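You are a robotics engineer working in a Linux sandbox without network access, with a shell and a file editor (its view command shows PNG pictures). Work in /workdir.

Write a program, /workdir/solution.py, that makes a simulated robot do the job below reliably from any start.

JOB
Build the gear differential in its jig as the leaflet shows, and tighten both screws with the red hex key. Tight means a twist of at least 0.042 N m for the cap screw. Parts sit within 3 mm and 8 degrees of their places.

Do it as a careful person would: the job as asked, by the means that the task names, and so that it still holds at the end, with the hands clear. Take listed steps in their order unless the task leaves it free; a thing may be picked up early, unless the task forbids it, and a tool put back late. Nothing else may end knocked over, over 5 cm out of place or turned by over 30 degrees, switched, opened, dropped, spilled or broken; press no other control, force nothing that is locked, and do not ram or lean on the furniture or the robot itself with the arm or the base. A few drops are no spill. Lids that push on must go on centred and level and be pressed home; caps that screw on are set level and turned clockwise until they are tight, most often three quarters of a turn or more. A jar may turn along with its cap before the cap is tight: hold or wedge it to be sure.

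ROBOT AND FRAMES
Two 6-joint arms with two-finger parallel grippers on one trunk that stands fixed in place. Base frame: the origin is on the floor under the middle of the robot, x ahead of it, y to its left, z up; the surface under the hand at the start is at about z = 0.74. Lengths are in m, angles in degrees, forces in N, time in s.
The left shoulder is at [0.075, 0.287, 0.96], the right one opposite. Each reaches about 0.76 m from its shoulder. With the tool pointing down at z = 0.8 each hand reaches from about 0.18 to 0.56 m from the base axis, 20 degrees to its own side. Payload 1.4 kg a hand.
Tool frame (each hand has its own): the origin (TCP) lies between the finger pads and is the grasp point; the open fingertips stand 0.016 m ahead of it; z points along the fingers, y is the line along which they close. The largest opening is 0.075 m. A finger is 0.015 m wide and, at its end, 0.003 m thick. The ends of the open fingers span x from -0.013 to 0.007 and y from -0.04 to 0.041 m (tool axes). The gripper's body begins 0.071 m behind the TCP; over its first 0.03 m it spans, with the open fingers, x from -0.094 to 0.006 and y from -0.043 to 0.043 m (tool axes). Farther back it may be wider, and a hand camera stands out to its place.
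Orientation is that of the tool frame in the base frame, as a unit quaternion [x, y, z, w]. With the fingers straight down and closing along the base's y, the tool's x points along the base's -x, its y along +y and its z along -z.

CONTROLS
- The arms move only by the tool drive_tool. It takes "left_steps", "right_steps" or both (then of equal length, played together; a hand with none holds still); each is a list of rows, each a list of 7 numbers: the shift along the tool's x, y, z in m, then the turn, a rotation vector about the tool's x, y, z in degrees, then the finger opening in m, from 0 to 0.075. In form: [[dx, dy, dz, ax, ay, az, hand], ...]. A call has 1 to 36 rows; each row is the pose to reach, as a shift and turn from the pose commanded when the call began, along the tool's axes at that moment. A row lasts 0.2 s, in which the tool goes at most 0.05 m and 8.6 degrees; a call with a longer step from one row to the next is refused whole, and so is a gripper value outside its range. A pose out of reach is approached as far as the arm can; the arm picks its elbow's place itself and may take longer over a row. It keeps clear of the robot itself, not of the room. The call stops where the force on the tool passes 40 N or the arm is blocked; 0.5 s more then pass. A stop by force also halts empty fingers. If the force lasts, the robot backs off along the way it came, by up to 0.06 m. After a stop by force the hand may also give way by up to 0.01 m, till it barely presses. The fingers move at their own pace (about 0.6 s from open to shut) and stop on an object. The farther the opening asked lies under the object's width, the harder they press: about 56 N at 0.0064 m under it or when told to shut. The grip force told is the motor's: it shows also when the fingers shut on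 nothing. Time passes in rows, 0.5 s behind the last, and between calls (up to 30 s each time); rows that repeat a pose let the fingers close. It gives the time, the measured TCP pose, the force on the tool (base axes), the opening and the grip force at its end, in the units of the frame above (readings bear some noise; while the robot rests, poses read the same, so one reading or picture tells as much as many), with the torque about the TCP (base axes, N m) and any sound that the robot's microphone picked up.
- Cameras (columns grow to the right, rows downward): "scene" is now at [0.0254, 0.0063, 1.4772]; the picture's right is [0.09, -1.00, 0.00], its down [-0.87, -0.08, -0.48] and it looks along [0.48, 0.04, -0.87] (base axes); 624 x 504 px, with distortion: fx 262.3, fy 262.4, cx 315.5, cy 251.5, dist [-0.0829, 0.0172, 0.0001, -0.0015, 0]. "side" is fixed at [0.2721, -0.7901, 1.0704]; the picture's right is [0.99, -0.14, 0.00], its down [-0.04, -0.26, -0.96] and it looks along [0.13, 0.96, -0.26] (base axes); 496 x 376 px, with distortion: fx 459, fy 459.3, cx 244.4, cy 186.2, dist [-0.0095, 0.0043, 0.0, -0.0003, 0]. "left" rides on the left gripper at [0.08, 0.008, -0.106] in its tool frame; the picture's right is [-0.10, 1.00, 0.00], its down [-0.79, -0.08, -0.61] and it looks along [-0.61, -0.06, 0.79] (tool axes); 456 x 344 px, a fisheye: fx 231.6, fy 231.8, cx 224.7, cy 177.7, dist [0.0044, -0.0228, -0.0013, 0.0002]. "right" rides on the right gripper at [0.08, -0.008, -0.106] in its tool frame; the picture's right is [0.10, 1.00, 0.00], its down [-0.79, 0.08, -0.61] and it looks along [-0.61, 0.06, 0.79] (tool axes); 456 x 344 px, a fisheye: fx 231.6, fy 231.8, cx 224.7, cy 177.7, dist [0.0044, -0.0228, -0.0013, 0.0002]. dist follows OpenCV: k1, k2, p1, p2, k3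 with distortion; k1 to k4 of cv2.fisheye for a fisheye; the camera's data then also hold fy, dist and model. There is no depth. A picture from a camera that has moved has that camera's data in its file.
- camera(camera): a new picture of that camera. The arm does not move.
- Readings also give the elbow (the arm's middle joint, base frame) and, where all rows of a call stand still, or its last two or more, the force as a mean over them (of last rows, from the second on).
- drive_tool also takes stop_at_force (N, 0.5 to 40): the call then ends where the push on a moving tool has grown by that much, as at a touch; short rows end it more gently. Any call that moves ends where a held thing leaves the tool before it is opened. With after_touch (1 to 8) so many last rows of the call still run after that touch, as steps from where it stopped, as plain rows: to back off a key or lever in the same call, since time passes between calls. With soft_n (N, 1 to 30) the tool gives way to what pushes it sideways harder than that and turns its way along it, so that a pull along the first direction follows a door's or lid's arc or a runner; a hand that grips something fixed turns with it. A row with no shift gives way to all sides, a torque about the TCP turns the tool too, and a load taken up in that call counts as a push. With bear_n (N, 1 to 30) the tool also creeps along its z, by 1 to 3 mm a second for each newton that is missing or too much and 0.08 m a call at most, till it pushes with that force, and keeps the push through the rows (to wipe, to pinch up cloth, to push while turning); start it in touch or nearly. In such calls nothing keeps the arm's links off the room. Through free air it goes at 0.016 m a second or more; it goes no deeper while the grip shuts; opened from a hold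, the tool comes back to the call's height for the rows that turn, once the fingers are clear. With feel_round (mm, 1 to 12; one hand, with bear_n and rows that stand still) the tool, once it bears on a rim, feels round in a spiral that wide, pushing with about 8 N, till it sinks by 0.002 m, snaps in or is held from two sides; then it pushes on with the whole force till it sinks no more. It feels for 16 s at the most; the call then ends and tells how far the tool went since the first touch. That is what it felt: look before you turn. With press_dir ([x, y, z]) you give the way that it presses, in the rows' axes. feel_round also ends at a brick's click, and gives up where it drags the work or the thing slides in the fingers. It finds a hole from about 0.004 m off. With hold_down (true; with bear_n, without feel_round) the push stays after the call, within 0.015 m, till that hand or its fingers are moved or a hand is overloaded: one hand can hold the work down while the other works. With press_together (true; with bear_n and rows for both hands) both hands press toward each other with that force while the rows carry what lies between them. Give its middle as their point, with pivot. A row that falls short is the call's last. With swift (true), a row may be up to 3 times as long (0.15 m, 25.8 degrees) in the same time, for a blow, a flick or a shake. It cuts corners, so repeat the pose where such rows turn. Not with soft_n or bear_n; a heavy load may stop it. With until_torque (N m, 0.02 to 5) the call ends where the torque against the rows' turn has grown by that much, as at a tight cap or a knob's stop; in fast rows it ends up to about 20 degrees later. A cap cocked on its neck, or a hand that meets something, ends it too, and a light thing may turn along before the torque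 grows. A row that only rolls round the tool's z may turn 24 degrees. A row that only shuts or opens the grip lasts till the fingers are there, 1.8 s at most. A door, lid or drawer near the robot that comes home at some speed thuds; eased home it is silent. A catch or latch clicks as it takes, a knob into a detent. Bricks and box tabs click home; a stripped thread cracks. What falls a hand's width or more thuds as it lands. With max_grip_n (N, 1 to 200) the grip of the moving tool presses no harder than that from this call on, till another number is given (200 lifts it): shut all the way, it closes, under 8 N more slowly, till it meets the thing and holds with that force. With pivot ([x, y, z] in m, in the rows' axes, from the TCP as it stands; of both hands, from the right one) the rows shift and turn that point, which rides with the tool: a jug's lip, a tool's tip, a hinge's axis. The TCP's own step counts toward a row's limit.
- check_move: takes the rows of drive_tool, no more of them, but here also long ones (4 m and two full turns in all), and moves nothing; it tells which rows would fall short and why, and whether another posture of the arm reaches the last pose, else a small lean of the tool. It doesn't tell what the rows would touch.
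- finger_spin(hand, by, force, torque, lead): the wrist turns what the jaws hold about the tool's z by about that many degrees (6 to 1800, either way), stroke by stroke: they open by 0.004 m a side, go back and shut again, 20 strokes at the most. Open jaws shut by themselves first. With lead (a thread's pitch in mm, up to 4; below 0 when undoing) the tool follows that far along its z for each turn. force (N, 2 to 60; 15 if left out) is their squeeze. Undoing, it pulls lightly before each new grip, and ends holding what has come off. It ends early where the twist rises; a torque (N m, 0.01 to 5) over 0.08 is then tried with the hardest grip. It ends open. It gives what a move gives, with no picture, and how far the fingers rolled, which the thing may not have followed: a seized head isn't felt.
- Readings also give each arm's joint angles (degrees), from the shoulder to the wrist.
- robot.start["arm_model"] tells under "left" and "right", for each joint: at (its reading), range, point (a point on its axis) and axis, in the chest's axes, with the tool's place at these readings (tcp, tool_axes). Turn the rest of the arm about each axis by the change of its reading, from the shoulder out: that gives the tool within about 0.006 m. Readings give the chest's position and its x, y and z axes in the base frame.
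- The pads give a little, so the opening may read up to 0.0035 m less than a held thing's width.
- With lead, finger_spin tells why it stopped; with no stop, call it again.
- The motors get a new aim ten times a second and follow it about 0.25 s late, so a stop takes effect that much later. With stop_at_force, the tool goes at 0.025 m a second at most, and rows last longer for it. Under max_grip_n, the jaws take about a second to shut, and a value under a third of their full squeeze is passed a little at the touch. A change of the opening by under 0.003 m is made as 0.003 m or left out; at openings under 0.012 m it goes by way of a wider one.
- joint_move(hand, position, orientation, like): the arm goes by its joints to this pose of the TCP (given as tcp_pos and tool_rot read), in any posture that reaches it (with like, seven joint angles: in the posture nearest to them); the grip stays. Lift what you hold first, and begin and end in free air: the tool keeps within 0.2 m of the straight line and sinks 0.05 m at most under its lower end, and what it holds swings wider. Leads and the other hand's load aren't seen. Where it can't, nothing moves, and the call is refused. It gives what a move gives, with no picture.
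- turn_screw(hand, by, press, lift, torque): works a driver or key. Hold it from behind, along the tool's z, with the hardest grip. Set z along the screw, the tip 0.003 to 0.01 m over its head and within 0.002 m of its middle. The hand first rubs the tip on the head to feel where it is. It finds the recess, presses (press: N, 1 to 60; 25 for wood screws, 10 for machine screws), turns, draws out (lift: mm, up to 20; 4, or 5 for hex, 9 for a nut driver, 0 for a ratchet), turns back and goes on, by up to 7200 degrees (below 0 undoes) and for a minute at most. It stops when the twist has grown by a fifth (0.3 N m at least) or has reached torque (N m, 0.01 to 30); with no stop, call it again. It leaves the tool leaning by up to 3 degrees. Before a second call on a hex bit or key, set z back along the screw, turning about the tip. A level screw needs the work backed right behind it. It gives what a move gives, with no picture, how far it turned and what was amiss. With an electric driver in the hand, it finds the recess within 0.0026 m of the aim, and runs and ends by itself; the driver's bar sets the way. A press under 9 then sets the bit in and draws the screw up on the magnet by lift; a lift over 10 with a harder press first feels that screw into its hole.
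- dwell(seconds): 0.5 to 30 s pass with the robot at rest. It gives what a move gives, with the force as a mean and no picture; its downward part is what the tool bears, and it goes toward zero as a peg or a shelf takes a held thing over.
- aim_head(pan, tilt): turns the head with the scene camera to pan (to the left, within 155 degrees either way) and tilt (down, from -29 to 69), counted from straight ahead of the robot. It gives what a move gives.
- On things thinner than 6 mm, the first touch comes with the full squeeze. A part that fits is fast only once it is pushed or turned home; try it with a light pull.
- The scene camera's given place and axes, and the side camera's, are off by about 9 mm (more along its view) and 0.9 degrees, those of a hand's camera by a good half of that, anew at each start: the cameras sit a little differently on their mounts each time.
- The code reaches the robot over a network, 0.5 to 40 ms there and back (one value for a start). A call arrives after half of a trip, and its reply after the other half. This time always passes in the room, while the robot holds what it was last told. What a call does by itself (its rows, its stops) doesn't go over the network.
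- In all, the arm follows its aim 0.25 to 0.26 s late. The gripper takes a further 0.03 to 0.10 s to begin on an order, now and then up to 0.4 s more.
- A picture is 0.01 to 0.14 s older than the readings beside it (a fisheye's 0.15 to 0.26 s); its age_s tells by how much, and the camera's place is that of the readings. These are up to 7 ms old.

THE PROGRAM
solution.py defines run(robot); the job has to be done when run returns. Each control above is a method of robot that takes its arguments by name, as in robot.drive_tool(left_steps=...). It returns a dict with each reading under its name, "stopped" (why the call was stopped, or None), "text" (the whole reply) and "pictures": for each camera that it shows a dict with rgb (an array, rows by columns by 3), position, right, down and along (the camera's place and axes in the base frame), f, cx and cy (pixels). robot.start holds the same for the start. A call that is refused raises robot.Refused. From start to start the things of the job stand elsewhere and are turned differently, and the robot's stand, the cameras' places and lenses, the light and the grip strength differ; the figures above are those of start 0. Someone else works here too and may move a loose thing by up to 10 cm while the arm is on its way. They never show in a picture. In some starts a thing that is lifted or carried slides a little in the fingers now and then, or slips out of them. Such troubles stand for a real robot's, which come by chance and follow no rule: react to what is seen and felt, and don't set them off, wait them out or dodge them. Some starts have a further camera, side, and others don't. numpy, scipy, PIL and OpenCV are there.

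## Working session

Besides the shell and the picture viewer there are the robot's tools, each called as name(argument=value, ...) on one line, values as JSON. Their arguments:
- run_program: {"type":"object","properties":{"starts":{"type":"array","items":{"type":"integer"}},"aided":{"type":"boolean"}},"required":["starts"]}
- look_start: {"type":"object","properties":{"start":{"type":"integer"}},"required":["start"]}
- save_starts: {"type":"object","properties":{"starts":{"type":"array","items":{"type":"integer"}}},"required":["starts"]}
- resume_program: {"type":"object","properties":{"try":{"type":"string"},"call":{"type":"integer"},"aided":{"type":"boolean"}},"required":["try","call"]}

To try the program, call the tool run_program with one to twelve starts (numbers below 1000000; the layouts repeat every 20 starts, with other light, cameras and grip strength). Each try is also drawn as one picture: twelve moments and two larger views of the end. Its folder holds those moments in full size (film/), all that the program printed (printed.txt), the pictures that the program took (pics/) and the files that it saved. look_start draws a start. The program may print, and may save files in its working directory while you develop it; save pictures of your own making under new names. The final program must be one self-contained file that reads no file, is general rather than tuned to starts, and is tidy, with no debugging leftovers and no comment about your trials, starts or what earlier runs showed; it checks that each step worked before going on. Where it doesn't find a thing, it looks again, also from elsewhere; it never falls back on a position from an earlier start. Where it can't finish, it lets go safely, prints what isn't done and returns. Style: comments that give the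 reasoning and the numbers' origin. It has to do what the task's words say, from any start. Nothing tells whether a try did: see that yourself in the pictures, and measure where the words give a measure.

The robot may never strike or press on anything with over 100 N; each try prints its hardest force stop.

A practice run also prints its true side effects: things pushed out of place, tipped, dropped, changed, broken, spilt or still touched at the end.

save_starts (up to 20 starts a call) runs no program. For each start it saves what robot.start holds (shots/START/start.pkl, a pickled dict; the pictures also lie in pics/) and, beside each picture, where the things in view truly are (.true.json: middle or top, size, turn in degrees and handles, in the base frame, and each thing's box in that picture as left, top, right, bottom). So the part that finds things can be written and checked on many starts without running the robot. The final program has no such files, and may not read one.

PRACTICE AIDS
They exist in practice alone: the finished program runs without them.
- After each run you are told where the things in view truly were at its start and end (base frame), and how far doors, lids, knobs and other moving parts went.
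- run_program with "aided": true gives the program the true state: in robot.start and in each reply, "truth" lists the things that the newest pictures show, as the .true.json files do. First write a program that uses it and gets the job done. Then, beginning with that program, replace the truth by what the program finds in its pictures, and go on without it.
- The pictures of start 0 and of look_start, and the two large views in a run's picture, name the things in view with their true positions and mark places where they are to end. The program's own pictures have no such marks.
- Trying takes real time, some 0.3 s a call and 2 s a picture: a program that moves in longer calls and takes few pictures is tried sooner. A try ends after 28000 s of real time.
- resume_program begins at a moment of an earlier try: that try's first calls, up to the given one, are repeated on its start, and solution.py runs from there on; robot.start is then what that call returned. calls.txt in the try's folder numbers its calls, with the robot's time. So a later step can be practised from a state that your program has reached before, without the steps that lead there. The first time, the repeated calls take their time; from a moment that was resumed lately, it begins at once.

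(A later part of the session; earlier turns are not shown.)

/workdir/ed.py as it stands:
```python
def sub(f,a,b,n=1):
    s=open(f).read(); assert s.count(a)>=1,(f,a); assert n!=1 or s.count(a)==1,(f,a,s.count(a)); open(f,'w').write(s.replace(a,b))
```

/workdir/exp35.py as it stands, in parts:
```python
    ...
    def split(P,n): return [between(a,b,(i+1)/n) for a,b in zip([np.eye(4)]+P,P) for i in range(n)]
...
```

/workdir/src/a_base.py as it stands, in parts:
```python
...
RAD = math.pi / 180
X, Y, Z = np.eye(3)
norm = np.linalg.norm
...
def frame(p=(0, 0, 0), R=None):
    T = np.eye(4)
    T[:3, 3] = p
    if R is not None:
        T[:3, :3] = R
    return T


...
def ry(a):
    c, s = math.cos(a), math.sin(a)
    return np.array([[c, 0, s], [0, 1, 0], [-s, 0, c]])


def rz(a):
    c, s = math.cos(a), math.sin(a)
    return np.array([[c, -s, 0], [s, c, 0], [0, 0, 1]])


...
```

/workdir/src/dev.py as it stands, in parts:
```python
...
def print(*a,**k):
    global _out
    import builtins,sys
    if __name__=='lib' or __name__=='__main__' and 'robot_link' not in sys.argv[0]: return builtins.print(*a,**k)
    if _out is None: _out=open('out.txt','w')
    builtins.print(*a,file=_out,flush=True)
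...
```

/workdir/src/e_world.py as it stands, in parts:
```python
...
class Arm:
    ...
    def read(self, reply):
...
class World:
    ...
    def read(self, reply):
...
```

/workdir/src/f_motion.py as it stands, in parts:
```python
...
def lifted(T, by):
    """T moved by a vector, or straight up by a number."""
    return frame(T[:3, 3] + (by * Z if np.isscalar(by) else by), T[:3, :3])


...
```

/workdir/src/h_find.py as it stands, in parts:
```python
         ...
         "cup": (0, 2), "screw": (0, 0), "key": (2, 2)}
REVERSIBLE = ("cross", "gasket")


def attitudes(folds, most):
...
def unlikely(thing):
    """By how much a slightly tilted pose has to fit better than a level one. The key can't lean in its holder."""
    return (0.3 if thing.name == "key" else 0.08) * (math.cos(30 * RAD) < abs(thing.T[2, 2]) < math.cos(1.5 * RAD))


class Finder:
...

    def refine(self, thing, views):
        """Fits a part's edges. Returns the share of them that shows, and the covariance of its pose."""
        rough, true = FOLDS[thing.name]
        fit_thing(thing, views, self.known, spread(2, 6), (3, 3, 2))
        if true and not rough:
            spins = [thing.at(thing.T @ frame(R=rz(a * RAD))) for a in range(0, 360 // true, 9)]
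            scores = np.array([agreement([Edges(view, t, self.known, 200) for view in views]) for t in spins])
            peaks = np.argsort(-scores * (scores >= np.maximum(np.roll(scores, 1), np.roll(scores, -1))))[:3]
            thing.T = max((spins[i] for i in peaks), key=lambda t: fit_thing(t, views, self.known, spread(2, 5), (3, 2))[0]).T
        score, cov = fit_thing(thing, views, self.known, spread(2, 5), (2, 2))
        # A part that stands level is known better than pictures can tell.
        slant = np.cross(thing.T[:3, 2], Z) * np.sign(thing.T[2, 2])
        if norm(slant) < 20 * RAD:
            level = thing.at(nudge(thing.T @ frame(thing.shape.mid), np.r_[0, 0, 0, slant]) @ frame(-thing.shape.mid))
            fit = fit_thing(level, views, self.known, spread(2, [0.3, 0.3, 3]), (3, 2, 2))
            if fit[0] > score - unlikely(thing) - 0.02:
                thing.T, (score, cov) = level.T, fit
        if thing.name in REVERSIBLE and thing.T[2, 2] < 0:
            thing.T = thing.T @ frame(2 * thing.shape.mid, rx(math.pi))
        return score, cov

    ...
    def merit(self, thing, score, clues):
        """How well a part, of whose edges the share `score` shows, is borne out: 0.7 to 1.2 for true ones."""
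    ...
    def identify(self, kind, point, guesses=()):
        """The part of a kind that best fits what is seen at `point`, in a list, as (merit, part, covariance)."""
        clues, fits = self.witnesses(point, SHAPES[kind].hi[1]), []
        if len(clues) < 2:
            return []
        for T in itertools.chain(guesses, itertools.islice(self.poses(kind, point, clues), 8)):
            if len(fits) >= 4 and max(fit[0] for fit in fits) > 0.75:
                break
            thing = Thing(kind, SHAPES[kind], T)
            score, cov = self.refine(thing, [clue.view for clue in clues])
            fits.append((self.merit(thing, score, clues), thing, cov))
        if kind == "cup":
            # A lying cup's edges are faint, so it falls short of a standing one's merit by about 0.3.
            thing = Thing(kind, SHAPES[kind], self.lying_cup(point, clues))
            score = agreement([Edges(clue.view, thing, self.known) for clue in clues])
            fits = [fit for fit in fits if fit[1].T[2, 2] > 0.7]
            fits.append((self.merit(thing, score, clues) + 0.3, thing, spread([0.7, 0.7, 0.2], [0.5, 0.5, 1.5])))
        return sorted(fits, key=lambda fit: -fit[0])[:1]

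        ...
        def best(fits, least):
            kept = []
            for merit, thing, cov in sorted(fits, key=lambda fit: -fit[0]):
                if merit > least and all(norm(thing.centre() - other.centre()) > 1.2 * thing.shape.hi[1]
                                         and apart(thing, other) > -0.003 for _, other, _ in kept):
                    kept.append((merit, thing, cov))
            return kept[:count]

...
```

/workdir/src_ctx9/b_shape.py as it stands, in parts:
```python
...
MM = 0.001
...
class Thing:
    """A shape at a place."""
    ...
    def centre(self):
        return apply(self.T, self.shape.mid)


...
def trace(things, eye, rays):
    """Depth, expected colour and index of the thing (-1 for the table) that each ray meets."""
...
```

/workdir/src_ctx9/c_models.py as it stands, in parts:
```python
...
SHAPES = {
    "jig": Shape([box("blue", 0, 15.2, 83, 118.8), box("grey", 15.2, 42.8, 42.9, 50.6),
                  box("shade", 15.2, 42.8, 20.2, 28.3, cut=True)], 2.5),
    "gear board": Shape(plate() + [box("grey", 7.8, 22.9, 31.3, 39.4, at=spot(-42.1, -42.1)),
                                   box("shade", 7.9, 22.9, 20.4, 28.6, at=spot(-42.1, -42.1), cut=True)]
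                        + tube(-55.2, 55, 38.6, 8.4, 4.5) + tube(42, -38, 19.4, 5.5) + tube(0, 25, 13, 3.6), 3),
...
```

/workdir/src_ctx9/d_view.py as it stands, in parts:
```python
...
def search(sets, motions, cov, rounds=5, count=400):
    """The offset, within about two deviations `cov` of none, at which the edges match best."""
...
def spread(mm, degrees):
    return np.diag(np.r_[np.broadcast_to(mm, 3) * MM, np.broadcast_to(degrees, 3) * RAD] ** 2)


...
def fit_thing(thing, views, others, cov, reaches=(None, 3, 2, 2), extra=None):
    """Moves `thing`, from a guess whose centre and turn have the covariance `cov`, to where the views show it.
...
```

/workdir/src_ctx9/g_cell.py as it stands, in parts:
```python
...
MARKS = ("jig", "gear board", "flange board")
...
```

```bash
cd /workdir; sed -n 95,222p src/d_view.py; grep -n "def trace" -A22 src/b_shape.py
```

```text
        # Two edges closer than the lens's blur push each other's peaks apart, so they count less.
        crowd = (norm(colour[:, 0] - colour[:, 1], axis=1) + norm(colour[:, 3] - colour[:, 2], axis=1)) / (size + 1)
        self.pts, self.px, self.n, self.owner = pts[ok], px[ok], n[ok], owner[ok]
        self.step, self.size, self.clean = unit(step[ok]), size[ok], 1 / (1 + 3 * crowd[ok] ** 2)
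        self.rim = (which[ok, 1] != which[ok, 2])
        self.flow = np.stack([view.project(self.pts + 1e-5 * a) - self.px for a in np.eye(3)], -1) / 1e-5

    def motion(self, about):
        """Pixels moved (N x 2 x 6) for a shift of the thing and a turn about the point `about`."""
        return np.concatenate([self.flow, np.cross((self.pts - about)[:, None], self.flow)], -1)

    def response(self, px, blur):
        """From about -1 to 1: how well the picture shows each edge at the pixels `px` (... x N x 2)."""
        d = self.n * max(1.2, blur)
        change = self.view.sample(px + d, blur) - self.view.sample(px - d, blur)
        fit = (change * self.step).sum(-1)
        return np.tanh(fit / (0.3 * self.size + 8)) * np.abs(fit) / (norm(change, axis=-1) + 3)

    def measure(self, reach):
        """How far across each edge the picture shows it (pixels), and how much to trust that."""
        s = np.arange(-reach - 1, reach + 1.01, 0.5)
        line = self.view.sample(self.px[:, None] + s[:, None] * self.n[:, None])
        change = line[:, 2:] - line[:, :-2]
        fit = (change * self.step[:, None]).sum(-1)
        a, b, c = fit[:, :-2], fit[:, 1:-1], fit[:, 2:]
        good = np.tanh(b / (0.15 * self.size[:, None] + 4)) * (b / (norm(change[:, 1:-1], axis=-1) + 1)) ** 2
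        good = good * ((b >= a) & (b > c) & (b > 3))
        i = (good * np.exp(-0.5 * (s[2:-2] / reach) ** 2)).argmax(1)
        j = np.arange(len(i))
        a, b, c = a[j, i], b[j, i], c[j, i]
        return s[2:-2][i] + 0.25 * ((a - c) / np.minimum(a - 2 * b + c, -1e-6)).clip(-1, 1), good[j, i] * self.clean


EDGE_NOISE = 0.6  # pixels; wider than one edge point's scatter, as neighbouring points share their errors


def solve(J, r, w, info, pull, width):
    """Robust least squares for J d = r with a prior (information `info`, centred on `pull`)."""
    d = np.zeros(J.shape[1])
    for scale in (width, width, width * 0.6, width * 0.4, width * 0.25, 0, 0):
        k = w / (1 + ((r - J @ d) / max(scale, 0.5)) ** 2) ** 2 / EDGE_NOISE ** 2
        H = J.T @ (J * k[:, None]) + info
        d = np.linalg.solve(H, J.T @ (k * r) + info @ pull)
    return d, H


def search(sets, motions, cov, rounds=5, count=400):
    """The offset, within about two deviations `cov` of none, at which the edges match best."""
    rng = np.random.default_rng(0)
    root = np.linalg.cholesky(cov)
    picks = [np.linspace(0, len(e.px) - 1, min(len(e.px), 90)).astype(int) for e in sets]
    thin = []
    for e, k in zip(sets, picks):
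        t = object.__new__(Edges)
        t.view, t.px, t.n, t.step, t.size = e.view, e.px[k], e.n[k], e.step[k], e.size[k]
        thin.append(t)
    flows = [m[k] @ root for m, k in zip(motions, picks)]
    reach = math.sqrt(np.mean(np.concatenate([(f ** 2).sum((1, 2)) for f in flows])))
    best, width = np.zeros((1, len(cov))), 1.1
    for _ in range(rounds):
        z = np.r_[best, best[rng.integers(len(best), size=count)] + width * rng.standard_normal((count, len(cov)))]
        blur = min((1, 2, 3, 5, 8), key=lambda b: abs(b - 0.35 * width * reach))
        score = sum(t.response(t.px + np.moveaxis(f @ z.T, -1, 0), blur).sum(1) for t, f in zip(thin, flows))
        score = score / sum(len(k) for k in picks) - 0.004 * (z ** 2).sum(1)
        best, width = z[np.argsort(-score)[:12]], width * 0.5
    return root @ best[0]


def spread(mm, degrees):
    return np.diag(np.r_[np.broadcast_to(mm, 3) * MM, np.broadcast_to(degrees, 3) * RAD] ** 2)


def agreement(sets):
    """The share of the expected edges that the picture shows within about a pixel."""
    total = hits = 0
    for e in (e for e in sets if len(e.px)):
        r, w = e.measure(2)
        total += e.clean.sum()
        hits += (np.minimum(w * 1.6, e.clean) * np.exp(-(r / 1.1) ** 4)).sum()
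    return hits / (total + 2)


def locate_camera(view, marks, others, cov):
    """Moves the view's camera, from a guess with the covariance `cov`, to where the `marks` fit."""
    guess, info = view.T.copy(), np.linalg.inv(cov)
    wide = cov[3:, 3:].trace() + cov[:3, :3].trace() / 0.04 > 0.014 ** 2
    H, sets = info, []
    for reach in (None, 5, 3, 2) if wide else (4, 2):
        sets = [e for e in (Edges(view, t, others) for t in marks) if len(e.px) > 5]
        if not sets:
            return 0.0, cov
        motions = [-e.motion(view.T[:3, 3]) for e in sets]
        if reach is None:
            d = search(sets, motions, cov, 6, 600)
        else:
            J = np.concatenate([np.einsum("ni,nij->nj", e.n, m) for e, m in zip(sets, motions)])
            r, w = (np.concatenate(a) for a in zip(*(e.measure(reach) for e in sets)))
            d, H = solve(J, r, w, info, gap(guess, view.T), reach)
        view.T = nudge(view.T, d)
    for e in sets:
        e.px = view.project(e.pts)
    return agreement(sets), np.linalg.inv(H)


def fit_thing(thing, views, others, cov, reaches=(None, 3, 2, 2), extra=None):
    """Moves `thing`, from a guess whose centre and turn have the covariance `cov`, to where the views show it.

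    Returns the share of its edges that the views show there and the covariance that is left.
    """
    pivot = frame(thing.shape.mid)
    guess, info = thing.T @ pivot, np.linalg.inv(cov)
    H, sets = info, []
    for reach in reaches:
        sets = [e for e in (Edges(v, thing, others) for v in views) if len(e.px) > 3]
        if not sets:
            return 0.0, cov
        now = thing.T @ pivot
        motions = [e.motion(now[:3, 3]) for e in sets]
        if reach is None:
            d = search(sets, motions, cov, 4, 200)
        else:
            J = np.concatenate([np.einsum("ni,nij->nj", e.n, m) for e, m in zip(sets, motions)])
            r, w = (np.concatenate(a) for a in zip(*(e.measure(reach) for e in sets)))
            d, H = solve(J, r, w, info, gap(guess, now), reach)
        thing.T = nudge(now, d) @ inv(pivot)
    for e, m in zip(sets, motions):
        e.px = e.px + m @ d
    return agreement(sets), np.linalg.inv(H)
190:def trace(things, eye, rays):
191-    """Depth, expected colour and index of the thing (-1 for the table) that each ray meets."""
192-    depth = np.where(rays[:, 2] < -0.02, (TABLE - eye[2]) / np.minimum(rays[:, 2], -0.02), 8.0)
193-    colour, which = np.tile(np.array(WOOD, float), (len(rays), 1)), np.full(len(rays), -1)
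194-    for k, thing in enumerate(things):
195-        shape, R = thing.shape, thing.T[:3, :3]
196-        to = thing.centre() - eye
197-        near = np.flatnonzero(rays @ to > math.sqrt(to @ to - shape.radius ** 2) if norm(to) > shape.radius
198-                              else np.ones(len(rays)))
199-        if len(near):
200-            o, d = (eye - thing.T[:3, 3]) @ R, rays[near] @ R
201-            t, piece = shape.cast(o, d)
202-            hit = t < depth[near]
203-            near, t, piece = near[hit], t[hit], piece[hit]
204-            # The light comes from above: walls look about two thirds as bright as tops.
205-            up = shape.normals(o + t[:, None] * d[hit], piece) @ R[2]
206-            depth[near], which[near] = t, k
207-            colour[near] = shape.colour[piece] * (0.68 + 0.32 * np.maximum(up, -0.5))[:, None]
208-    return depth, colour, which
```

```bash
cd /workdir; for r in $(ls runs | cut -c1-3 | sort -u | tail -16); do n=$(ls -d runs/${r}_* | wc -l); echo "$r n=$n $(grep -h CHECKPOINT runs/${r}_*/out.txt 2>/dev/null | awk '{for(i=1;i<=NF;i++){if($i=="t")t=$(i+1);if($i=="real")re=$(i+1);if($i=="cpu")c=$(i+1);if($i=="call")k=$(i+1)}; if(re+0>m){m=re;s="call "k" t "t" real "re" cpu "c}}END{print s}')"; done
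```

```text
023 n=1 call 615 t 970.3 real 815 cpu 13
024 n=1 
025 n=1 call 667 t 1045.0 real 694 cpu 3
026 n=1 call 779 t 1187.8 real 390 cpu 4
027 n=1 call 820 t 1211.2 real 237 cpu 7
028 n=1 call 690 t 1067.7 real 51 cpu 5
029 n=1 call 783 t 1173.7 real 230 cpu 4
030 n=1 
031 n=5 call 351 t 674.5 real 1206 cpu 140
032 n=6 
033 n=6 call 1122 t 2072.8 real 3379 cpu 326
034 n=1 
035 n=1 
036 n=8 call 3207 t 4941.2 real 9724 cpu 468
037 n=10 call 1510 t 2508.5 real 5192 cpu 283
038 n=12 call 678 t 1146.4 real 2549 cpu 170
```

```bash
cd /workdir; cp -r src src_ctx10; cat > /tmp/e1.py <<'EOF'
from ed import sub
# --- screws lie in few ways
sub('src/h_find.py','''    """By how much a slightly tilted pose has to fit better than a level one. The key can't lean in its holder."""
    return (0.3 if thing.name == "key" else 0.08) * (math.cos(30 * RAD) < abs(thing.T[2, 2]) < math.cos(1.5 * RAD))
''','''    """By how much a pose that needs a prop has to fit better than a level one. The key can't lean in its holder."""
    upright = abs(thing.T[2, 2])
    if thing.name == "screw" and upright < math.cos(15 * RAD):
        return 0.2 * (abs(math.acos(thing.T[2, 2]) - SCREW_LIES) > 4 * RAD)
    return (0.3 if thing.name == "key" else 0.08) * (math.cos(30 * RAD) < upright < math.cos(1.5 * RAD))
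''')
sub('src/h_find.py','''REVERSIBLE = ("cross", "gasket")
''','''REVERSIBLE = ("cross", "gasket")
SCREW_LIES = 84 * RAD  # its tilt as it rests on its tip and the rim of its head
''')
sub('src/h_find.py','''    def refine(self, thing, views):
''','''    def lying_screws(self, point, views):
        """The three best fits of a screw that lies flat near `point`, as (score, screw, covariance)."""
        above, fits = lifted(frame(point), 0.03)[:3, 3], []
        middle = above - (trace(self.known[:len(MARKS)], above, -Z[None])[0][0] - 2.6 * MM) * Z
        for way in np.arange(0, 360, 30) * RAD:
            thing = Thing("screw", SHAPES["screw"], frame(middle, rz(way) @ ry(SCREW_LIES)) @ frame(-SHAPES["screw"].mid))
            score, cov = fit_thing(thing, views, self.known, spread([3, 3, 0.3], [0.3, 0.3, 12]))
            fits.append((score, thing, cov))
        return sorted(fits, key=lambda fit: -fit[0])[:3]

    def refine(self, thing, views):
''')
sub('src/h_find.py','''        if kind == "cup":
            # A lying cup's''','''        best = max(fits, key=lambda fit: fit[0])[1] if fits else None
        if kind == "screw" and best and abs(best.T[2, 2]) < math.cos(15 * RAD):
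            fits += [(self.merit(thing, score, clues), thing, cov)
                     for score, thing, cov in self.lying_screws(best.centre(), [clue.view for clue in clues])]
        if kind == "cup":
            # A lying cup's''')
sub('src/h_find.py','above, fits = lifted(frame(point), 0.03)[:3, 3], []','above, fits = point + 0.03 * Z, []')
EOF
python3 /tmp/e1.py; (python3 t46.py 0/2 first_screw second_screw > /tmp/a.txt 2>&1 & python3 t46.py 1/2 first_screw second_screw > /tmp/b.txt 2>&1; wait); cat /tmp/a.txt /tmp/b.txt | grep -v "true t0 " | cut -c1-150; cat /tmp/a.txt /tmp/b.txt | grep -c "true t0 "; cat /tmp/a.txt /tmp/b.txt | grep "true t0 .*BAD"
```

```text
81:449 first screw prior 11.5 | was 0.65 e12.1 t33 | now 1.09 e1.5 t180 | true t180 3s  wasbad
118:472 first screw prior 7.8 | was 0.94 e0.7 t82 | now 0.94 e0.7 t81 | true t83 3s  
118:599 second screw prior 8.0 | was 0.98 e0.6 t86 | now 0.97 e0.5 t84 | true t83 2s  
130:305 first screw prior 5.0 | was 0.82 e4.6 t128 | now 0.85 e0.5 t84 | true t83 3s  wasbad
130:319 first screw prior 4.6 | was 0.84 e4.4 t126 | now 0.86 e0.5 t84 | true t83 2s  wasbad
81:456 first screw prior 12.6 | was 0.79 e11.9 t53 | now 1.15 e1.2 t180 | true t180 2s  wasbad
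130:312 first screw prior 4.7 | was 0.85 e4.6 t128 | now 0.89 e0.5 t84 | true t83 2s  wasbad
41
133:190 first screw prior 2.6 | was 0.86 e3.8 t0 | now 0.86 e3.6 t0 | true t0 2s BAD wasbad
```

```bash
cd /workdir; awk '/plan gasket/{f=1} f' runs/038_start124/out.txt | grep -v "settle\|pose\|spot" | head -60 | cut -c1-190; grep -h -A3 "hover" runs/03[678]*/out.txt | head -0; for f in runs/03[678]*/out.txt; do awk -v F=$f '/^plan /{n=$2; if($3=="sun"||$3=="screw")n=$2"_"$3} /^   hover/{c[n]++} END{printf "%s ",substr(F,6,12); for(k in c) printf "%s:%d ",k,c[k]; print ""}' $f; done
```

```text
plan gasket right 3.63 [ 12.  38. 104.  26. -13. -34.] [ 29.  59.  52.  54.  -7. -17.] 0.07 bend 90 39 lean 20 [ 3.   0.  14.5] to [503. -25. 810.] tilt 0
 look 108 right flange board 0.94|jig 0.68|gear board 0.96|gasket 0.79 [ 0.3 -0.  -0.3  0.  -0.2 -0. ] v1.1 m0 
 look 110 right flange board 0.87|jig 0.79|gear board 0.91|gasket 0.79 [ 0.2  0.3 -0.2  0.1 -0.1  0.1] v0.6 m1 
 look 113 right flange board 0.82|jig 0.83|gear board 0.85|gasket 0.77 [-0.   0.1  0.  -0.1  0.1 -0. ] v0.6 m0 
 look 115 right flange board 0.83|jig 0.84|gear board 0.77|gasket 0.70 [-0.1 -0.   0.1 -0.   0.1 -0.1] v0.5 m0 
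gripped 0.0535 [-0.4 -0.5 -0.5  0.2  0.2  0.3]
 look 117 right flange board 0.85|jig 0.85|gear board 0.93|gasket 0.66 [ 0.   0.1 -0.  -0.1 -0.   0.1] v1.6 m0 
 look 119 right flange board 0.91|jig 0.72|gear board 0.95 
in hand 0.0535 [-0.9  0.2 -0.2  0.2  0.   0.1]
 look 121 right jig 0.80|gear board 0.96|case 0.67 
 look 123 right jig 0.73|case 0.57|gear board 0.96 
 look 126 right jig 0.73|case 0.53|gear board 0.97 
   hover 0 [ 0.8  0.3  8.9  0.4 -0.1  0.2]
 touch [-0.3 -0.3  5.3  0.1  0.2  0.2]
 down [ 0.9  0.9  5.5  0.3 -0.3  0.2] [2.2 0.9 1.3]
 look 131 right jig 0.71|case 0.40|gear board 0.96 
 look 132 right jig 0.72|case 0.38|gear board 0.96 
 look 134 left gear board 0.95|jig 0.66|flange board 0.94|gasket 0.46 [ 0.2 -0.6  0.  -0.  -0.1  0. ] v1.8 m0 
 look 135 right jig 0.73|case 0.42|gear board 0.96 
   observed [-0.  -0.   0.3 -1.4 -0.   0.1] at point [-0.  -0.1  0.3]
 look 140 right jig 0.71|case 0.50|gear board 0.97 
   hover 1 [ 0.7  0.5  7.4 -0.   0.5 -0.3]
 touch [-0.7 -0.1  5.7 -0.3  0.7 -0.3]
 down [ 2.   0.7  6.2  0.3 -0.5  0.2] [0.1 0.4 0.8]
 look 144 right jig 0.75|case 0.48|gear board 0.97 
 look 148 right jig 0.72|case 0.50|gear board 0.96 
   hover 2 [ 1.1  0.7  6.9  0.2 -0.2  0.1]
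 touch [ 0.5  0.1  5.9  0.1 -0.1  0. ]
 down [ 2.5  1.6  5.8  0.5 -0.6  0.1] [1.3 0.6 0.6]
 look 154 right jig 0.74|case 0.48|gear board 0.96 
   watch 0.44 0.55 [ 0.  -0.2  0.3 -1.8  0.2  0.1] None 
 look 160 right jig 0.73|case 0.49|gear board 0.97 
   watch 0.41 0.54 [ 0.  -0.1  0.4 -2.3  0.2  0.2] None 
   hover 3 [ 0.2  0.1  7.7  0.2  0.  -0.3]
 touch [-0.6 -0.1  5.8  0.   0.2 -0.3]
 down [ 1.1  0.4  6.1  0.3 -0.4  0.1] [ 0.2 -0.1  1. ]
 look 164 right jig 0.74|case 0.49|gear board 0.96 
   watch 0.32 0.52 [ 0.1 -0.1  0.3 -2.6  0.1  0.2] (np.int64(534), np.float64(0.6123595505617978)) SLIP
 look 165 right jig 0.74|case 0.51|gear board 0.96 
 look 167 left gear board 0.95|jig 0.67|flange board 0.95|gasket 0.43 [ 0.3 -1.6 -0.4  0.1  0.3  0.1] v1.9 m0 
 look 168 right jig 0.75|case 0.52|gear board 0.97 
   observed [-0.1 -0.2  0.2 -0.2 -0.1  0.1] at point [-0.1 -0.2  0.2]
 look 172 right jig 0.72|case 0.61|gear board 0.96 
   hover 4 [ 0.5  1.1  9.8 -1.1  0.6  0.2]
 touch [-0.6 -0.1  4.6 -1.5  1.1  0.1]
 down [-0.3  0.1  4.8 -0.3 -0.   0.2] [1.6 0.9 1.5]
 look 177 right jig 0.76|case 0.61|gear board 0.96 
   watch 0.24 0.56 [ 0.2 -0.1  1.6 -2.8 -0.5  0.3] (np.int64(1074), np.float64(0.7001862197392924)) SLIP
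 look 178 right jig 0.77|case 0.63|gear board 0.96 
 look 180 left gear board 0.95|jig 0.64|flange board 0.95|gasket 0.41 [ 0.7 -0.7 -0.7  0.4  0.3  0.1] v2.1 m1 
 look 181 right jig 0.76|case 0.57|gear board 0.96 
   observed [ 0.3  0.4 -0.2 -0.1 -0.5  0.2] at point [ 0.3  0.4 -0.2]
 look 187 right jig 0.76|case 0.59|gear board 0.95 
   hover 5 [ 0.5 -0.4  9.4 -0.   0.5  0.1]
 touch [ 0.4 -0.2  6.6 -0.2  0.5  0.1]
 down [ 0.8 -0.3  6.8  0.2 -0.   0.1] [2.1 1.  3. ]
 look 191 right jig 0.77|case 0.52|gear board 0.96 
 look 196 right jig 0.75|case 0.58|gear board 0.96 
   hover 6 [-0.1  0.7  8.7 -0.2  0.  -0. ]
 touch [ 0.   0.4  6.5 -0.4  0.1 -0.1]
036_start81/ first_screw:14 cross:1 key:7 lower_sun:1 gasket:6 second_screw:3 ring:2 upper_sun:1 bearing:2 cup:1 case:1 
036_start82/ first_screw:9 cross:1 key:2 lower_sun:1 gasket:1 second_screw:1 ring:2 upper_sun:1 bearing:2 cup:15 case:1 
036_start84/ lower_sun:1 case:1 
036_start86/ first_screw:1 cross:1 key:1 lower_sun:1 gasket:2 second_screw:1 ring:2 upper_sun:1 case:1 
036_start87/ first_screw:1 cross:1 key:2 lower_sun:1 gasket:1 second_screw:2 ring:2 upper_sun:1 bearing:1 cup:1 case:1 
036_start92/ first_screw:1 cross:1 key:2 lower_sun:1 gasket:1 second_screw:2 ring:2 upper_sun:1 bearing:1 cup:1 case:1 
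036_start95/ first_screw:9 cross:1 key:16 lower_sun:1 gasket:1 second_screw:1 ring:2 upper_sun:1 bearing:2 cup:1 case:1 
036_start99/ first_screw:1 cross:1 key:1 lower_sun:1 gasket:1 second_screw:1 ring:2 upper_sun:1 bearing:1 cup:1 case:1 
037_start100 first_screw:8 cross:1 key:1 lower_sun:1 gasket:1 second_screw:1 ring:2 upper_sun:1 case:1 
037_start102 first_screw:1 cross:1 lower_sun:1 gasket:1 second_screw:2 ring:2 upper_sun:1 case:1 
037_start103 first_screw:10 cross:1 key:1 lower_sun:1 gasket:1 second_screw:1 ring:2 upper_sun:1 bearing:1 cup:1 case:1 
037_start104 first_screw:1 cross:1 lower_sun:1 gasket:1 second_screw:1 ring:2 upper_sun:1 case:1 
037_start106 case:1 
037_start109 cross:1 lower_sun:1 case:1 
037_start111 first_screw:1 cross:1 lower_sun:1 gasket:1 second_screw:2 ring:2 upper_sun:1 case:1 
037_start113 
037_start118 first_screw:1 cross:2 lower_sun:2 gasket:1 second_screw:2 ring:2 upper_sun:1 case:1 
037_start119 first_screw:1 cross:1 lower_sun:1 gasket:4 second_screw:1 ring:4 upper_sun:1 case:1 
038_start120 first_screw:2 key:1 gasket:1 ring:2 case:1 
038_start122 first_screw:1 key:12 gasket:1 ring:2 case:1 
038_start123 first_screw:1 gasket:1 ring:2 case:1 
038_start124 gasket:13 case:1 
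038_start125 first_screw:9 gasket:1 ring:2 case:1 
038_start126 first_screw:1 gasket:4 ring:2 case:1 
038_start129 first_screw:1 gasket:1 ring:2 case:1 
038_start130 first_screw:5 gasket:1 ring:2 case:1 
038_start133 first_screw:2 key:6 gasket:1 ring:2 case:1 
038_start134 first_screw:1 key:1 gasket:1 ring:5 case:1 
038_start138 first_screw:1 gasket:3 ring:2 case:1 
038_start139 first_screw:1 key:1 gasket:1 ring:2 case:1 
```

```bash
cd /workdir; for r in 036_start82 036_start95 037_start100 037_start103 038_start125; do echo "== $r"; awk '/^plan first screw/{f=1} /CHECKPOINT first screw/{f=0} f' runs/$r/out.txt | grep "plan\|hover\|touch\|down \|observed\|SLIP\|home\|inspect\|THING\|in hand" | awk '/hover/{printf "%s",$0;next} /touch/{next} {print}' | tr -s ' ' | cut -c1-170; done
```

```text
== 036_start82
plan first screw right 0.65 [-13. 23. 129. 29. -0. 50.] [ 48. 44. 76. 60. -2. -40.] 0.023 lean 0 [ 0. 0. 13.] to [354. -1. 806.] tilt 0
in hand 0.005 [ 0.5 -0. 0.7 -0.9 0.5 0.3]
 watch 0.76 0.91 [-0.1 1.6 0. 5.5 0.4 0.1] (np.int64(280), np.float64(0.9)) SLIP
 observed [ 0.5 0.3 -0.2 0. 0. 0. ] at point [ 0.5 0.3 -0.2]
 hover 0 [ 0.8 0.9 11.7 -0.3 -0.1 2. ] down [ 0.5 -0.4 7.5 -0.2 -0.3 0.1] [-1.2 -0.8 2.5]
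 observed [ 0.3 -0.1 0.3 0.1 0. 0. ] at point [ 0.3 -0.1 0.3]
 hover 1 [ 0.8 0.4 12. -0.1 -0.1 1.6] down [ 0.4 -0.8 7.4 -0.3 -0.2 0.1] [1.8 2.5 5.9]
 hover 2 [ 1.1 1.1 13.1 0.1 -0.1 0.7] down [ 0.5 0.2 7.7 0. -0.3 0.1] [1.2 1.7 4.9]
 hover 3 [-0.3 0.4 12.8 0.3 0.1 1.2] down [-0.6 -0.9 7.7 -0.3 -0. 0.1] [1. 1.3 3.8]
 hover 4 [ 0.4 1.5 13. 0.6 -0.2 -0.1] down [-0. 0.6 7.4 -0.1 -0.1 0.1] [-0.4 0.6 3.4]
 hover 5 [ 0.5 0. 10.9 -0.2 0.1 1.1] down [ 0.8 0.3 7.8 -0.2 -0.1 0.2] [0.8 1.4 3.3]
 hover 6 [-0.3 1.5 12.8 0.8 0.8 0.3] down [-0.4 0.1 7.7 -0.2 0.1 -0.2] [1.3 1. 3.6]
 hover 7 [ 1.4 0.2 12. 0.5 -0.2 0.4] down [ 0.6 -0.7 7.1 0.1 -0. 0. ] [-0.3 0.6 2.8]
 watch 0.62 0.77 [-0.5 0.5 1.1 4.9 0.6 0.2] (np.int64(375), np.float64(0.616)) SLIP
 observed [-0.1 0.7 -0.3 1.5 0.3 0. ] at point [-0.1 0.7 -0.3]
 hover 8 [ 1.3 1.5 11.4 1.9 -0.9 6.8] down [ 0.5 1.6 3.4 -0.2 -0. -0.3] [-0.8 -1.2 -0.2]
 home [ 0.8 1.4 0.9 0. -0.2 -0. ] [1.8 3.9 3.2]
 inspect 0: 0.89 [ 0.5 0.7 -0.8 -0. 0. 0. ] off [ 0.3 -0.4 -1. ]
 THING first screw placed [355.1 -8.2 814.7] tilt 0 yaw 151 | truth [-0.1 0.2 0.3] tilt 0 yaw -120
== 036_start95
plan first screw right 0.8 [ 36. 16. 143. 20. -4. -53.] [ 48. 43. 79. 56. -4. -41.] 0.023 lean 0 [ 0. 0. 13.] to [349. -11. 806.] tilt 0
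in hand 0.0056 [ 0.5 0.3 1. 0.8 -0.3 -0.3]
 hover 0 [ 0.5 0.4 12.8 -0.1 -0.2 1.1] down [-0.1 -1. 7.3 -0.3 -0.1 -0.1] [ 0.1 -0.1 4.3]
 observed [-0. 0.1 -0.2 0.1 -0.1 -0. ] at point [-0. 0.1 -0.2]
 hover 1 [ 0.6 0.5 11.7 -0. 0.1 0.5] down [-0.1 -0.5 7.1 0.1 -0.3 -0.1] [0.3 1.2 1.8]
 hover 2 [ 1.4 0.9 13.2 0.3 0.2 2.8] down [ 0.7 0.3 7.2 -0.2 -0.1 -0.1] [0.4 0.6 3.2]
 hover 3 [-0.2 0.7 10.5 0.1 -0.2 0.2] down [-0.4 -0.4 7. -0.1 -0. -0.2] [0.5 1. 4. ]
 hover 4 [ 0.6 1.4 12.7 0.2 0.4 1.3] down [-0.2 0.5 7. 0.1 -0.1 -0.3] [0.5 0.2 2.6]
 hover 5 [ 0.6 -0. 11. 0.6 -0.7 -0.1] down [ 2. 0.2 7. 0.3 -0.4 0.1] [-0.1 -0.3 2.8]
 hover 6 [-0.1 1. 12.6 0.4 0.4 1.7] down [-1. -0.1 7. -0. -0. -0.3] [-0.8 1.1 3.6]
 hover 7 [ 1.3 0.5 13.4 0.1 -0.1 -0.8] down [ 1. -0.3 7. 0. -0. -0.1] [1.1 0.6 2.9]
 watch 0.50 0.74 [-0.3 -0.6 0.4 -0.2 -0. 0. ] (np.int64(318), np.float64(0.720125786163522)) SLIP
 observed [ 0.4 -1.8 2.2 -0.3 -0.5 0. ] at point [ 0.4 -1.8 2.2]
 hover 8 [ 1.4 1.8 13.2 0.4 0.1 0.7] down [ 0.2 -0.2 1. -0.3 0.1 -0.2] [-0.4 0. -0.2]
 home [ 0.3 0.3 -0.3 -0.3 0. -0.2] [0.4 0.8 0.6]
 inspect 0: 0.93 [ 0.1 -0. -0.3 -0. 0. 0. ] off [ 0.7 -0.9 -0.6]
 THING first screw placed [355.2 -7.9 814.6] tilt 0 yaw 0 | truth [-0.2 0.9 0.4] tilt 0 yaw -108
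== 037_start100
plan first screw right 0.84 [ 27. 40. 100. 39. -0. -37.] [ 53. 55. 57. 67. -0. -42.] 0.023 lean 0 [ 0. -0. 13.] to [353. 53. 806.] tilt 0
in hand 0.0054 [ 0.7 -0.2 0.7 -0.8 -0.7 0.1]
 hover 0 [ 0.6 0.7 12. 0.3 0.8 2.1] down [ 0.2 -0.1 7.9 0.3 -0.3 -0.1] [-1.8 -2.2 1.1]
 observed [ 0.1 -2.4 3.5 0.1 0. 0. ] at point [ 0.1 -2.4 3.5]
 hover 1 [ 0.6 0.9 12.2 0.6 -0.3 -1.1] down [ 0.5 1.3 11.4 0.3 -0.5 -0.1] [1.1 1.3 5.2]
 hover 2 [ 0.9 0.9 12. -0.2 -0.1 1.2] down [ 1.5 0.4 11.1 0.2 -0.5 -0.2] [0.9 1. 4.4]
 hover 3 [-0.3 0.3 11.9 0. 0.4 3.1] down [-0.1 0. 10.9 0.1 -0.5 -0.1] [0.4 1.8 6. ]
 hover 4 [ 0.3 1.3 11.6 0.1 -0.1 0.4] down [ 0.3 1.3 11. 0.2 -0.3 -0. ] [-0.1 0.5 5.2]
 hover 5 [ 0.5 0.2 11.5 -0.1 -0.6 -1. ] down [ 0.9 -0.3 10.8 0.2 -0.5 -0.1] [1.6 3.7 6.2]
 hover 6 [ 0.1 0.8 11.6 0.2 0.2 2.2] down [ 0.3 0.7 11.1 0.2 -0.4 -0.2] [1.2 3.2 4.6]
 hover 7 [ 0.8 -0.2 10.8 -0.4 -0.5 3.8] down [ 0.6 -0.8 5.2 -0. -0.2 -0.1] [ 0.3 0.6 -0.7]
 home [-0.7 -0.5 1.4 -0.1 -0.3 0.1] [1. 0.7 2.2]
 inspect 0: 0.93 [-0.1 0.5 -0.7 -0. -0. -0. ] off [ 0.1 -0.6 -1. ]
 THING first screw placed [354.6 41.5 814.9] tilt 0 yaw 30 | truth [-0.6 0.5 0.1] tilt 0 yaw 156
== 037_start103
plan first screw right 0.58 [-13. 24. 130. 29. 0. 1.] [ 48. 47. 72. 64. -0. -43.] 0.023 lean 0 [ 0. 0. 13.] to [354. -13. 806.] tilt 0
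in hand 0.0055 [ 0.7 0.1 -0.9 -0. 0.1 0.1]
 watch 0.51 0.81 [ 0.4 1.9 -0.7 5.6 -0.2 -0. ] (np.int64(373), np.float64(0.7801608579088471)) SLIP
 observed [ 0.4 -3.2 6. 0.8 0.1 0. ] at point [ 0.4 -3.2 6. ]
 hover 0 [ 0.5 1. 13.8 0.4 0.1 3.8] down [ 0.9 0.5 13.2 0.2 -0.7 0. ] [-1.3 -2.4 2.6]
 observed [-0.1 0.1 -0.1 0. 0.1 -0. ] at point [-0.1 0.1 -0.1]
 hover 1 [ 0.6 0.7 13.6 0.2 0.6 1.6] down [ 1.3 0.8 12.8 -0.2 -0.5 0.1] [-0.2 1.5 6.3]
 hover 2 [ 1.2 1. 13.3 0.4 1.1 -0.1] down [ 2.8 1.5 13. 0.2 -0.8 -0.2] [1.2 2.2 3.9]
 hover 3 [ 0. 0.4 13.6 0.1 0.5 -3.9] down [ 0.7 1.2 13. 0.3 -0.6 0.2] [ 0. -0.3 3.7]
 hover 4 [ 0.6 1.4 13.6 0.5 0.7 1.3] down [ 1.3 1.4 12.9 -0.1 -0.6 0.1] [1.3 2.3 4.8]
 hover 5 [ 0.7 -0. 13.4 0.2 1. -0.1] down [ 1.2 0.4 13. 0.3 -0.5 -0. ] [-0.4 1.3 4.6]
 hover 6 [-0.1 1.1 13.2 0.4 0.2 -0.1] down [ 0.7 1.3 12.7 -0.1 -0.6 0.3] [1.7 2.1 7.1]
 hover 7 [ 1.2 0.4 13.6 0.2 0.5 1.3] down [ 1.6 0.8 12.8 0.2 -0.3 -0. ] [0.7 1. 5.2]
 observed [ 0. 0.1 -0.2 0. -0.1 0. ] at point [ 0. 0.1 -0.2]
 hover 8 [ 1.3 2. 13.4 0.3 0.2 -0. ] down [ 2.2 2.2 12.5 0.1 -0.3 0.1] [1.2 2. 5.8]
 hover 9 [-0.2 -0.2 13.4 0.2 0.6 -2.1] down [ 0.2 -1. 4.8 -0.2 0.1 0.2] [0.6 1.1 0.8]
 home [-0. -0.8 4.2 -0.2 0.1 -0. ] [ 1.1 -0.7 1.7]
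 inspect 0: 0.85 [ 0. 0.2 -0.4 0. 0. -0. ] off [ 0.1 -0.9 -0.5]
 THING first screw placed [355.2 -8.6 814.8] tilt 0 yaw 105 | truth [-0.2 0.6 0.2] tilt 0 yaw -160
== 038_start125
plan first screw right 0.79 [-17. 38. 102. 37. -1. 88.] [ 36. 53. 61. 64. -1. -53.] 0.023 bend 89 47 lean 0 [ 0. 0. 13.] to [449. -48. 806.] tilt 0
in hand 0.0054 [ 0.7 0.1 -0.4 0.1 -1.9 -0.1]
 hover 0 [ 0.5 0.5 12.8 0.1 0.5 3.6] down [-0. -0.5 7.4 -0.1 -0.2 0.1] [1.3 1.4 2.6]
 observed [-0.1 0.1 -0.3 0. 0.3 -0. ] at point [-0.1 0.1 -0.3]
 hover 1 [ 0.8 0.4 12.5 0.2 0.2 0.6] down [-0.4 0.1 7. -0. 0. -0.2] [-0.2 -0.2 2.3]
 hover 2 [ 1.4 0.6 10.6 0.2 -0.2 0. ] down [ 1.2 -0.1 6.9 0.1 -0.2 0. ] [1.7 1.9 3. ]
 hover 3 [ 0. -0. 11.2 0.2 -0.3 0.3] down [-0.9 -0.5 6.9 -0. -0.2 0. ] [1.2 0. 4. ]
 hover 4 [ 0.7 1.4 12.6 0.2 0.5 1.8] down [-0.3 0.4 7.2 -0. -0. 0.1] [2. 0.1 2.9]
 hover 5 [ 0.6 -0.5 11.1 -0.1 -0. 2. ] down [ 0.1 -0.9 6.9 -0.2 -0.2 0.3] [1.5 0.9 2.5]
 hover 6 [ 0. 0.8 11.9 -0. -0.1 -0.9] down [-0.6 -0.4 7. -0.1 -0. 0.2] [1.4 0.7 2. ]
 hover 7 [ 1. 0.1 12.3 0.4 0.5 1.5] down [ 0.1 -1.1 6.9 0. -0.1 0.1] [-0.6 0.8 2. ]
 observed [ 0. 0. -0. 0. 0. 0.] at point [ 0. 0. -0.]
 hover 8 [ 1.6 1.4 11.5 0. 0.3 2.3] down [0.3 1.1 1. 0.1 0.1 0.1] [1. 0.5 0.4]
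 home [ 0.1 0.1 -2.6 0. 0.1 0.1] [0.9 0.5 0.3]
 inspect 0: 0.92 [-0.2 0.2 -0.6 -0. 0. 0. ] off [ 0.2 -0.6 -0.6]
 THING first screw placed [455.2 -58.3 814.7] tilt 0 yaw -165 | truth [-0.2 0.3 0.3] tilt 0 yaw -47
```

```bash
cd /workdir; cat > t50.py <<'EOF'
import glob,re,numpy as np,math
num=lambda s:np.array(s.split(),float)
rows=[]
for f in sorted(glob.glob('runs/03[3678]*/out.txt')):
    name=None;T=open(f).read().split('\n');seq=[]
    for i,l in enumerate(T):
        m=re.match(r'plan (\w+ screw) (\w+) \S+ \[(.*?)\] \[(.*?)\].*lean (\d+)',l)
        if l.startswith('plan'): name=m and m[1];seq=[];obs=0
        if m: hand=m[2];q=num(m[4]);lean=int(m[5])
        if name and 'in hand' in l: ih=num(re.search(r'\[(.*?)\]',l)[1])
        if name and 'observed' in l: obs+=np.linalg.norm(num(re.search(r'\[(.*?)\]',l)[1])[:3])>1.5
        if name and l.startswith('   hover'):
            h=num(re.search(r'\[(.*?)\]',l)[1]);t=num(re.search(r'\[(.*?)\]',T[i+1])[1]);d=num(re.search(r'\[(.*?)\]',T[i+2])[1])
            if not obs: seq.append((h,t,d))
        if name and l.startswith('   home') and seq:
            print(f[5:-8][:13],name[:3],hand[0],'q1 %3.0f roll %4.0f lean %d'%(q[0],q[0]+q[5],lean),'ih',ih[:3],' '.join('%s(%.1f %.1f|%.0f)'%('IN' if d[2]<5.3 else '',t[0],t[1],h[2]) for h,t,d in seq));name=None
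EOF
python3 t50.py | sort -k2,2 -s | cut -c1-230
```

```text
033_start61 fir r q1  52 roll   15 lean 0 ih [ 0.2  0.2 -0.8] (-0.4 -1.6|12) IN(-0.3 -0.7|13)
033_start62 fir r q1  48 roll    8 lean 0 ih [-0.   0.1 -0.5] IN(-0.7 -0.8|11)
033_start64 fir r q1  29 roll  -16 lean 25 ih [ 0.1  0.1 -0.4] IN(-0.9 -0.4|12)
033_start66 fir l q1 -20 roll   36 lean 20 ih [-0.1 -0.2  0.8] IN(-1.7 0.8|12)
036_start82 fir r q1  48 roll    8 lean 0 ih [ 0.5 -0.   0.7] (-0.6 0.1|12) (-0.8 -1.0|12) (-0.1 -0.2|13) (-1.4 -0.9|13) (-0.4 -0.2|13) (-0.2 -0.4|11) (-1.3 0.1|13) (-0.1 -0.7|12) IN(1.1 1.7|11)
036_start86 fir l q1 -18 roll   23 lean 30 ih [-1.1  0.1 -0.2] IN(-2.4 1.1|13)
036_start87 fir r q1  52 roll    0 lean 0 ih [ 0.7 -0.2  0.7] IN(-0.9 -1.2|12)
036_start92 fir r q1  37 roll  -17 lean 5 ih [0.  0.  0.9] IN(-0.9 -0.5|12)
036_start95 fir r q1  48 roll    7 lean 0 ih [0.5 0.3 1. ] (-1.1 -0.9|13) (-1.0 -0.5|12) (0.4 -0.7|13) (-1.3 -0.5|10) (-0.7 0.2|13) (-0.2 -1.3|11) (-1.2 -0.6|13) (0.1 -0.9|13)
036_start99 fir r q1  55 roll   17 lean 10 ih [ 0.7  0.1 -2.2] IN(-0.5 -0.4|12)
037_start100 fir r q1  53 roll   11 lean 0 ih [ 0.7 -0.2  0.7] (-0.9 -0.5|12)
037_start102 fir r q1  48 roll    9 lean 0 ih [0.3 0.2 0. ] IN(-0.9 -0.7|10)
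037_start104 fir r q1  30 roll    0 lean 25 ih [-0.  -0.   0.1] IN(-1.0 -2.1|13)
037_start111 fir r q1  48 roll    2 lean 0 ih [-0.1 -0.  -0.4] IN(-0.2 -0.4|13)
037_start118 fir l q1 -32 roll  -29 lean 70 ih [-1.  -0.   1.4] IN(-1.3 0.3|12)
038_start120 fir l q1 -28 roll -114 lean 15 ih [-0.  -0.3 -0.3] (-0.6 0.6|13) IN(-0.5 1.4|13)
038_start123 fir r q1  48 roll    4 lean 0 ih [-0.  -0.   0.5] IN(-1.0 -0.6|12)
038_start125 fir r q1  36 roll  -17 lean 0 ih [ 0.7  0.1 -0.4] (-1.3 -0.4|13) (-1.0 -0.5|12) (0.3 -0.1|11) (-0.9 -0.9|11) (-1.3 0.2|13) (-0.5 -1.2|11) (-1.7 -0.2|12) (-1.4 -1.8|12) IN(-0.1 0.3|12)
038_start126 fir l q1 -18 roll   22 lean 30 ih [-0.2  0.5  1. ] IN(-2.1 0.9|11)
038_start129 fir l q1 -15 roll   27 lean 35 ih [-0.1  0.2  1. ] IN(-1.7 0.7|11)
038_start133 fir r q1  48 roll    5 lean 0 ih [-0.6 -0.1 -0.7] (-0.6 -1.1|12)
038_start134 fir r q1  61 roll  -45 lean 20 ih [-0.4  0.1  0.3] IN(-0.7 -1.3|12)
038_start138 fir r q1  32 roll   -9 lean 20 ih [-1.  -0.5 -0.2] IN(-0.2 -0.4|11)
038_start139 fir r q1  55 roll   14 lean 10 ih [-0.2  0.1 -0.5] IN(-0.7 -0.5|10)
033_start61 sec l q1 -50 roll  -10 lean 0 ih [ 0.  -0.6  1.7] (-0.8 0.3|12)
033_start61 sec l q1 -50 roll  -10 lean 0 ih [ 0.1  0.1 -0.1] IN(-1.0 0.9|13)
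033_start61 sec l q1 -50 roll  -11 lean 0 ih [ 0.4 -0.3 -0.1] (0.6 -0.9|12)
033_start62 sec r q1  33 roll  128 lean 0 ih [0.2 0.2 0.7] IN(-0.8 -0.9|12)
033_start64 sec r q1  25 roll  -25 lean 20 ih [-0.5  0.1  0.4] IN(-1.9 -1.9|13)
033_start66 sec r q1  44 roll   14 lean 25 ih [-3.8 -0.7 -3.8] (1.4 -1.3|13) (3.2 -2.5|12) (2.9 -0.9|12) (0.9 -1.6|12) (1.8 -0.2|12) IN(-0.1 -2.8|12)
036_start81 sec r q1  39 roll  140 lean 0 ih [-0.2  0.1 -0.1] (-0.8 -0.5|12) (-0.4 -1.0|13) IN(-0.5 -0.3|11)
036_start82 sec r q1  33 roll  128 lean 0 ih [-0.7 -0.1 -0.7] IN(-1.1 -0.7|11)
036_start86 sec l q1 -24 roll   44 lean 25 ih [-0.1 -0.  -0.1] IN(-2.1 0.7|12)
036_start87 sec r q1  38 roll  136 lean 0 ih [-0.6 -0.3 -0.4] (-0.4 -0.3|12) IN(-0.8 -1.7|12)
036_start92 sec r q1  22 roll  119 lean 0 ih [-0.4  0.  -0.3] (-0.8 -0.4|12) IN(-1.5 -1.2|12)
036_start95 sec r q1  33 roll  141 lean 0 ih [0.5 0.5 0.7] IN(-1.1 -1.8|12)
036_start99 sec r q1  45 roll  146 lean 0 ih [-0.3  0.2 -0.4] IN(-0.9 -1.0|12)
037_start100 sec r q1  40 roll  135 lean 0 ih [ 0.4 -0.  -0.2] IN(-1.2 -0.2|11)
037_start102 sec r q1  33 roll  128 lean 0 ih [0.6 0.  0.5] (-0.6 -1.3|13) IN(-1.1 -1.4|13)
037_start103 sec r q1  33 roll  140 lean 0 ih [-0.1  0.2 -0.4] IN(-1.7 -1.2|13)
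037_start104 sec r q1  20 roll  127 lean 10 ih [0.1 0.2 0.2] IN(-0.9 -1.5|13)
037_start111 sec r q1  33 roll  139 lean 0 ih [-0.4  0.3 -0.3] (-0.8 -1.1|13) IN(-0.9 -1.7|12)
037_start118 sec r q1  14 roll  -17 lean 70 ih [0.6 0.3 2.1] IN(-0.2 0.2|12)
037_start119 sec r q1  45 roll  147 lean 0 ih [0.1 0.1 0. ] IN(-0.5 -0.5|12)
```

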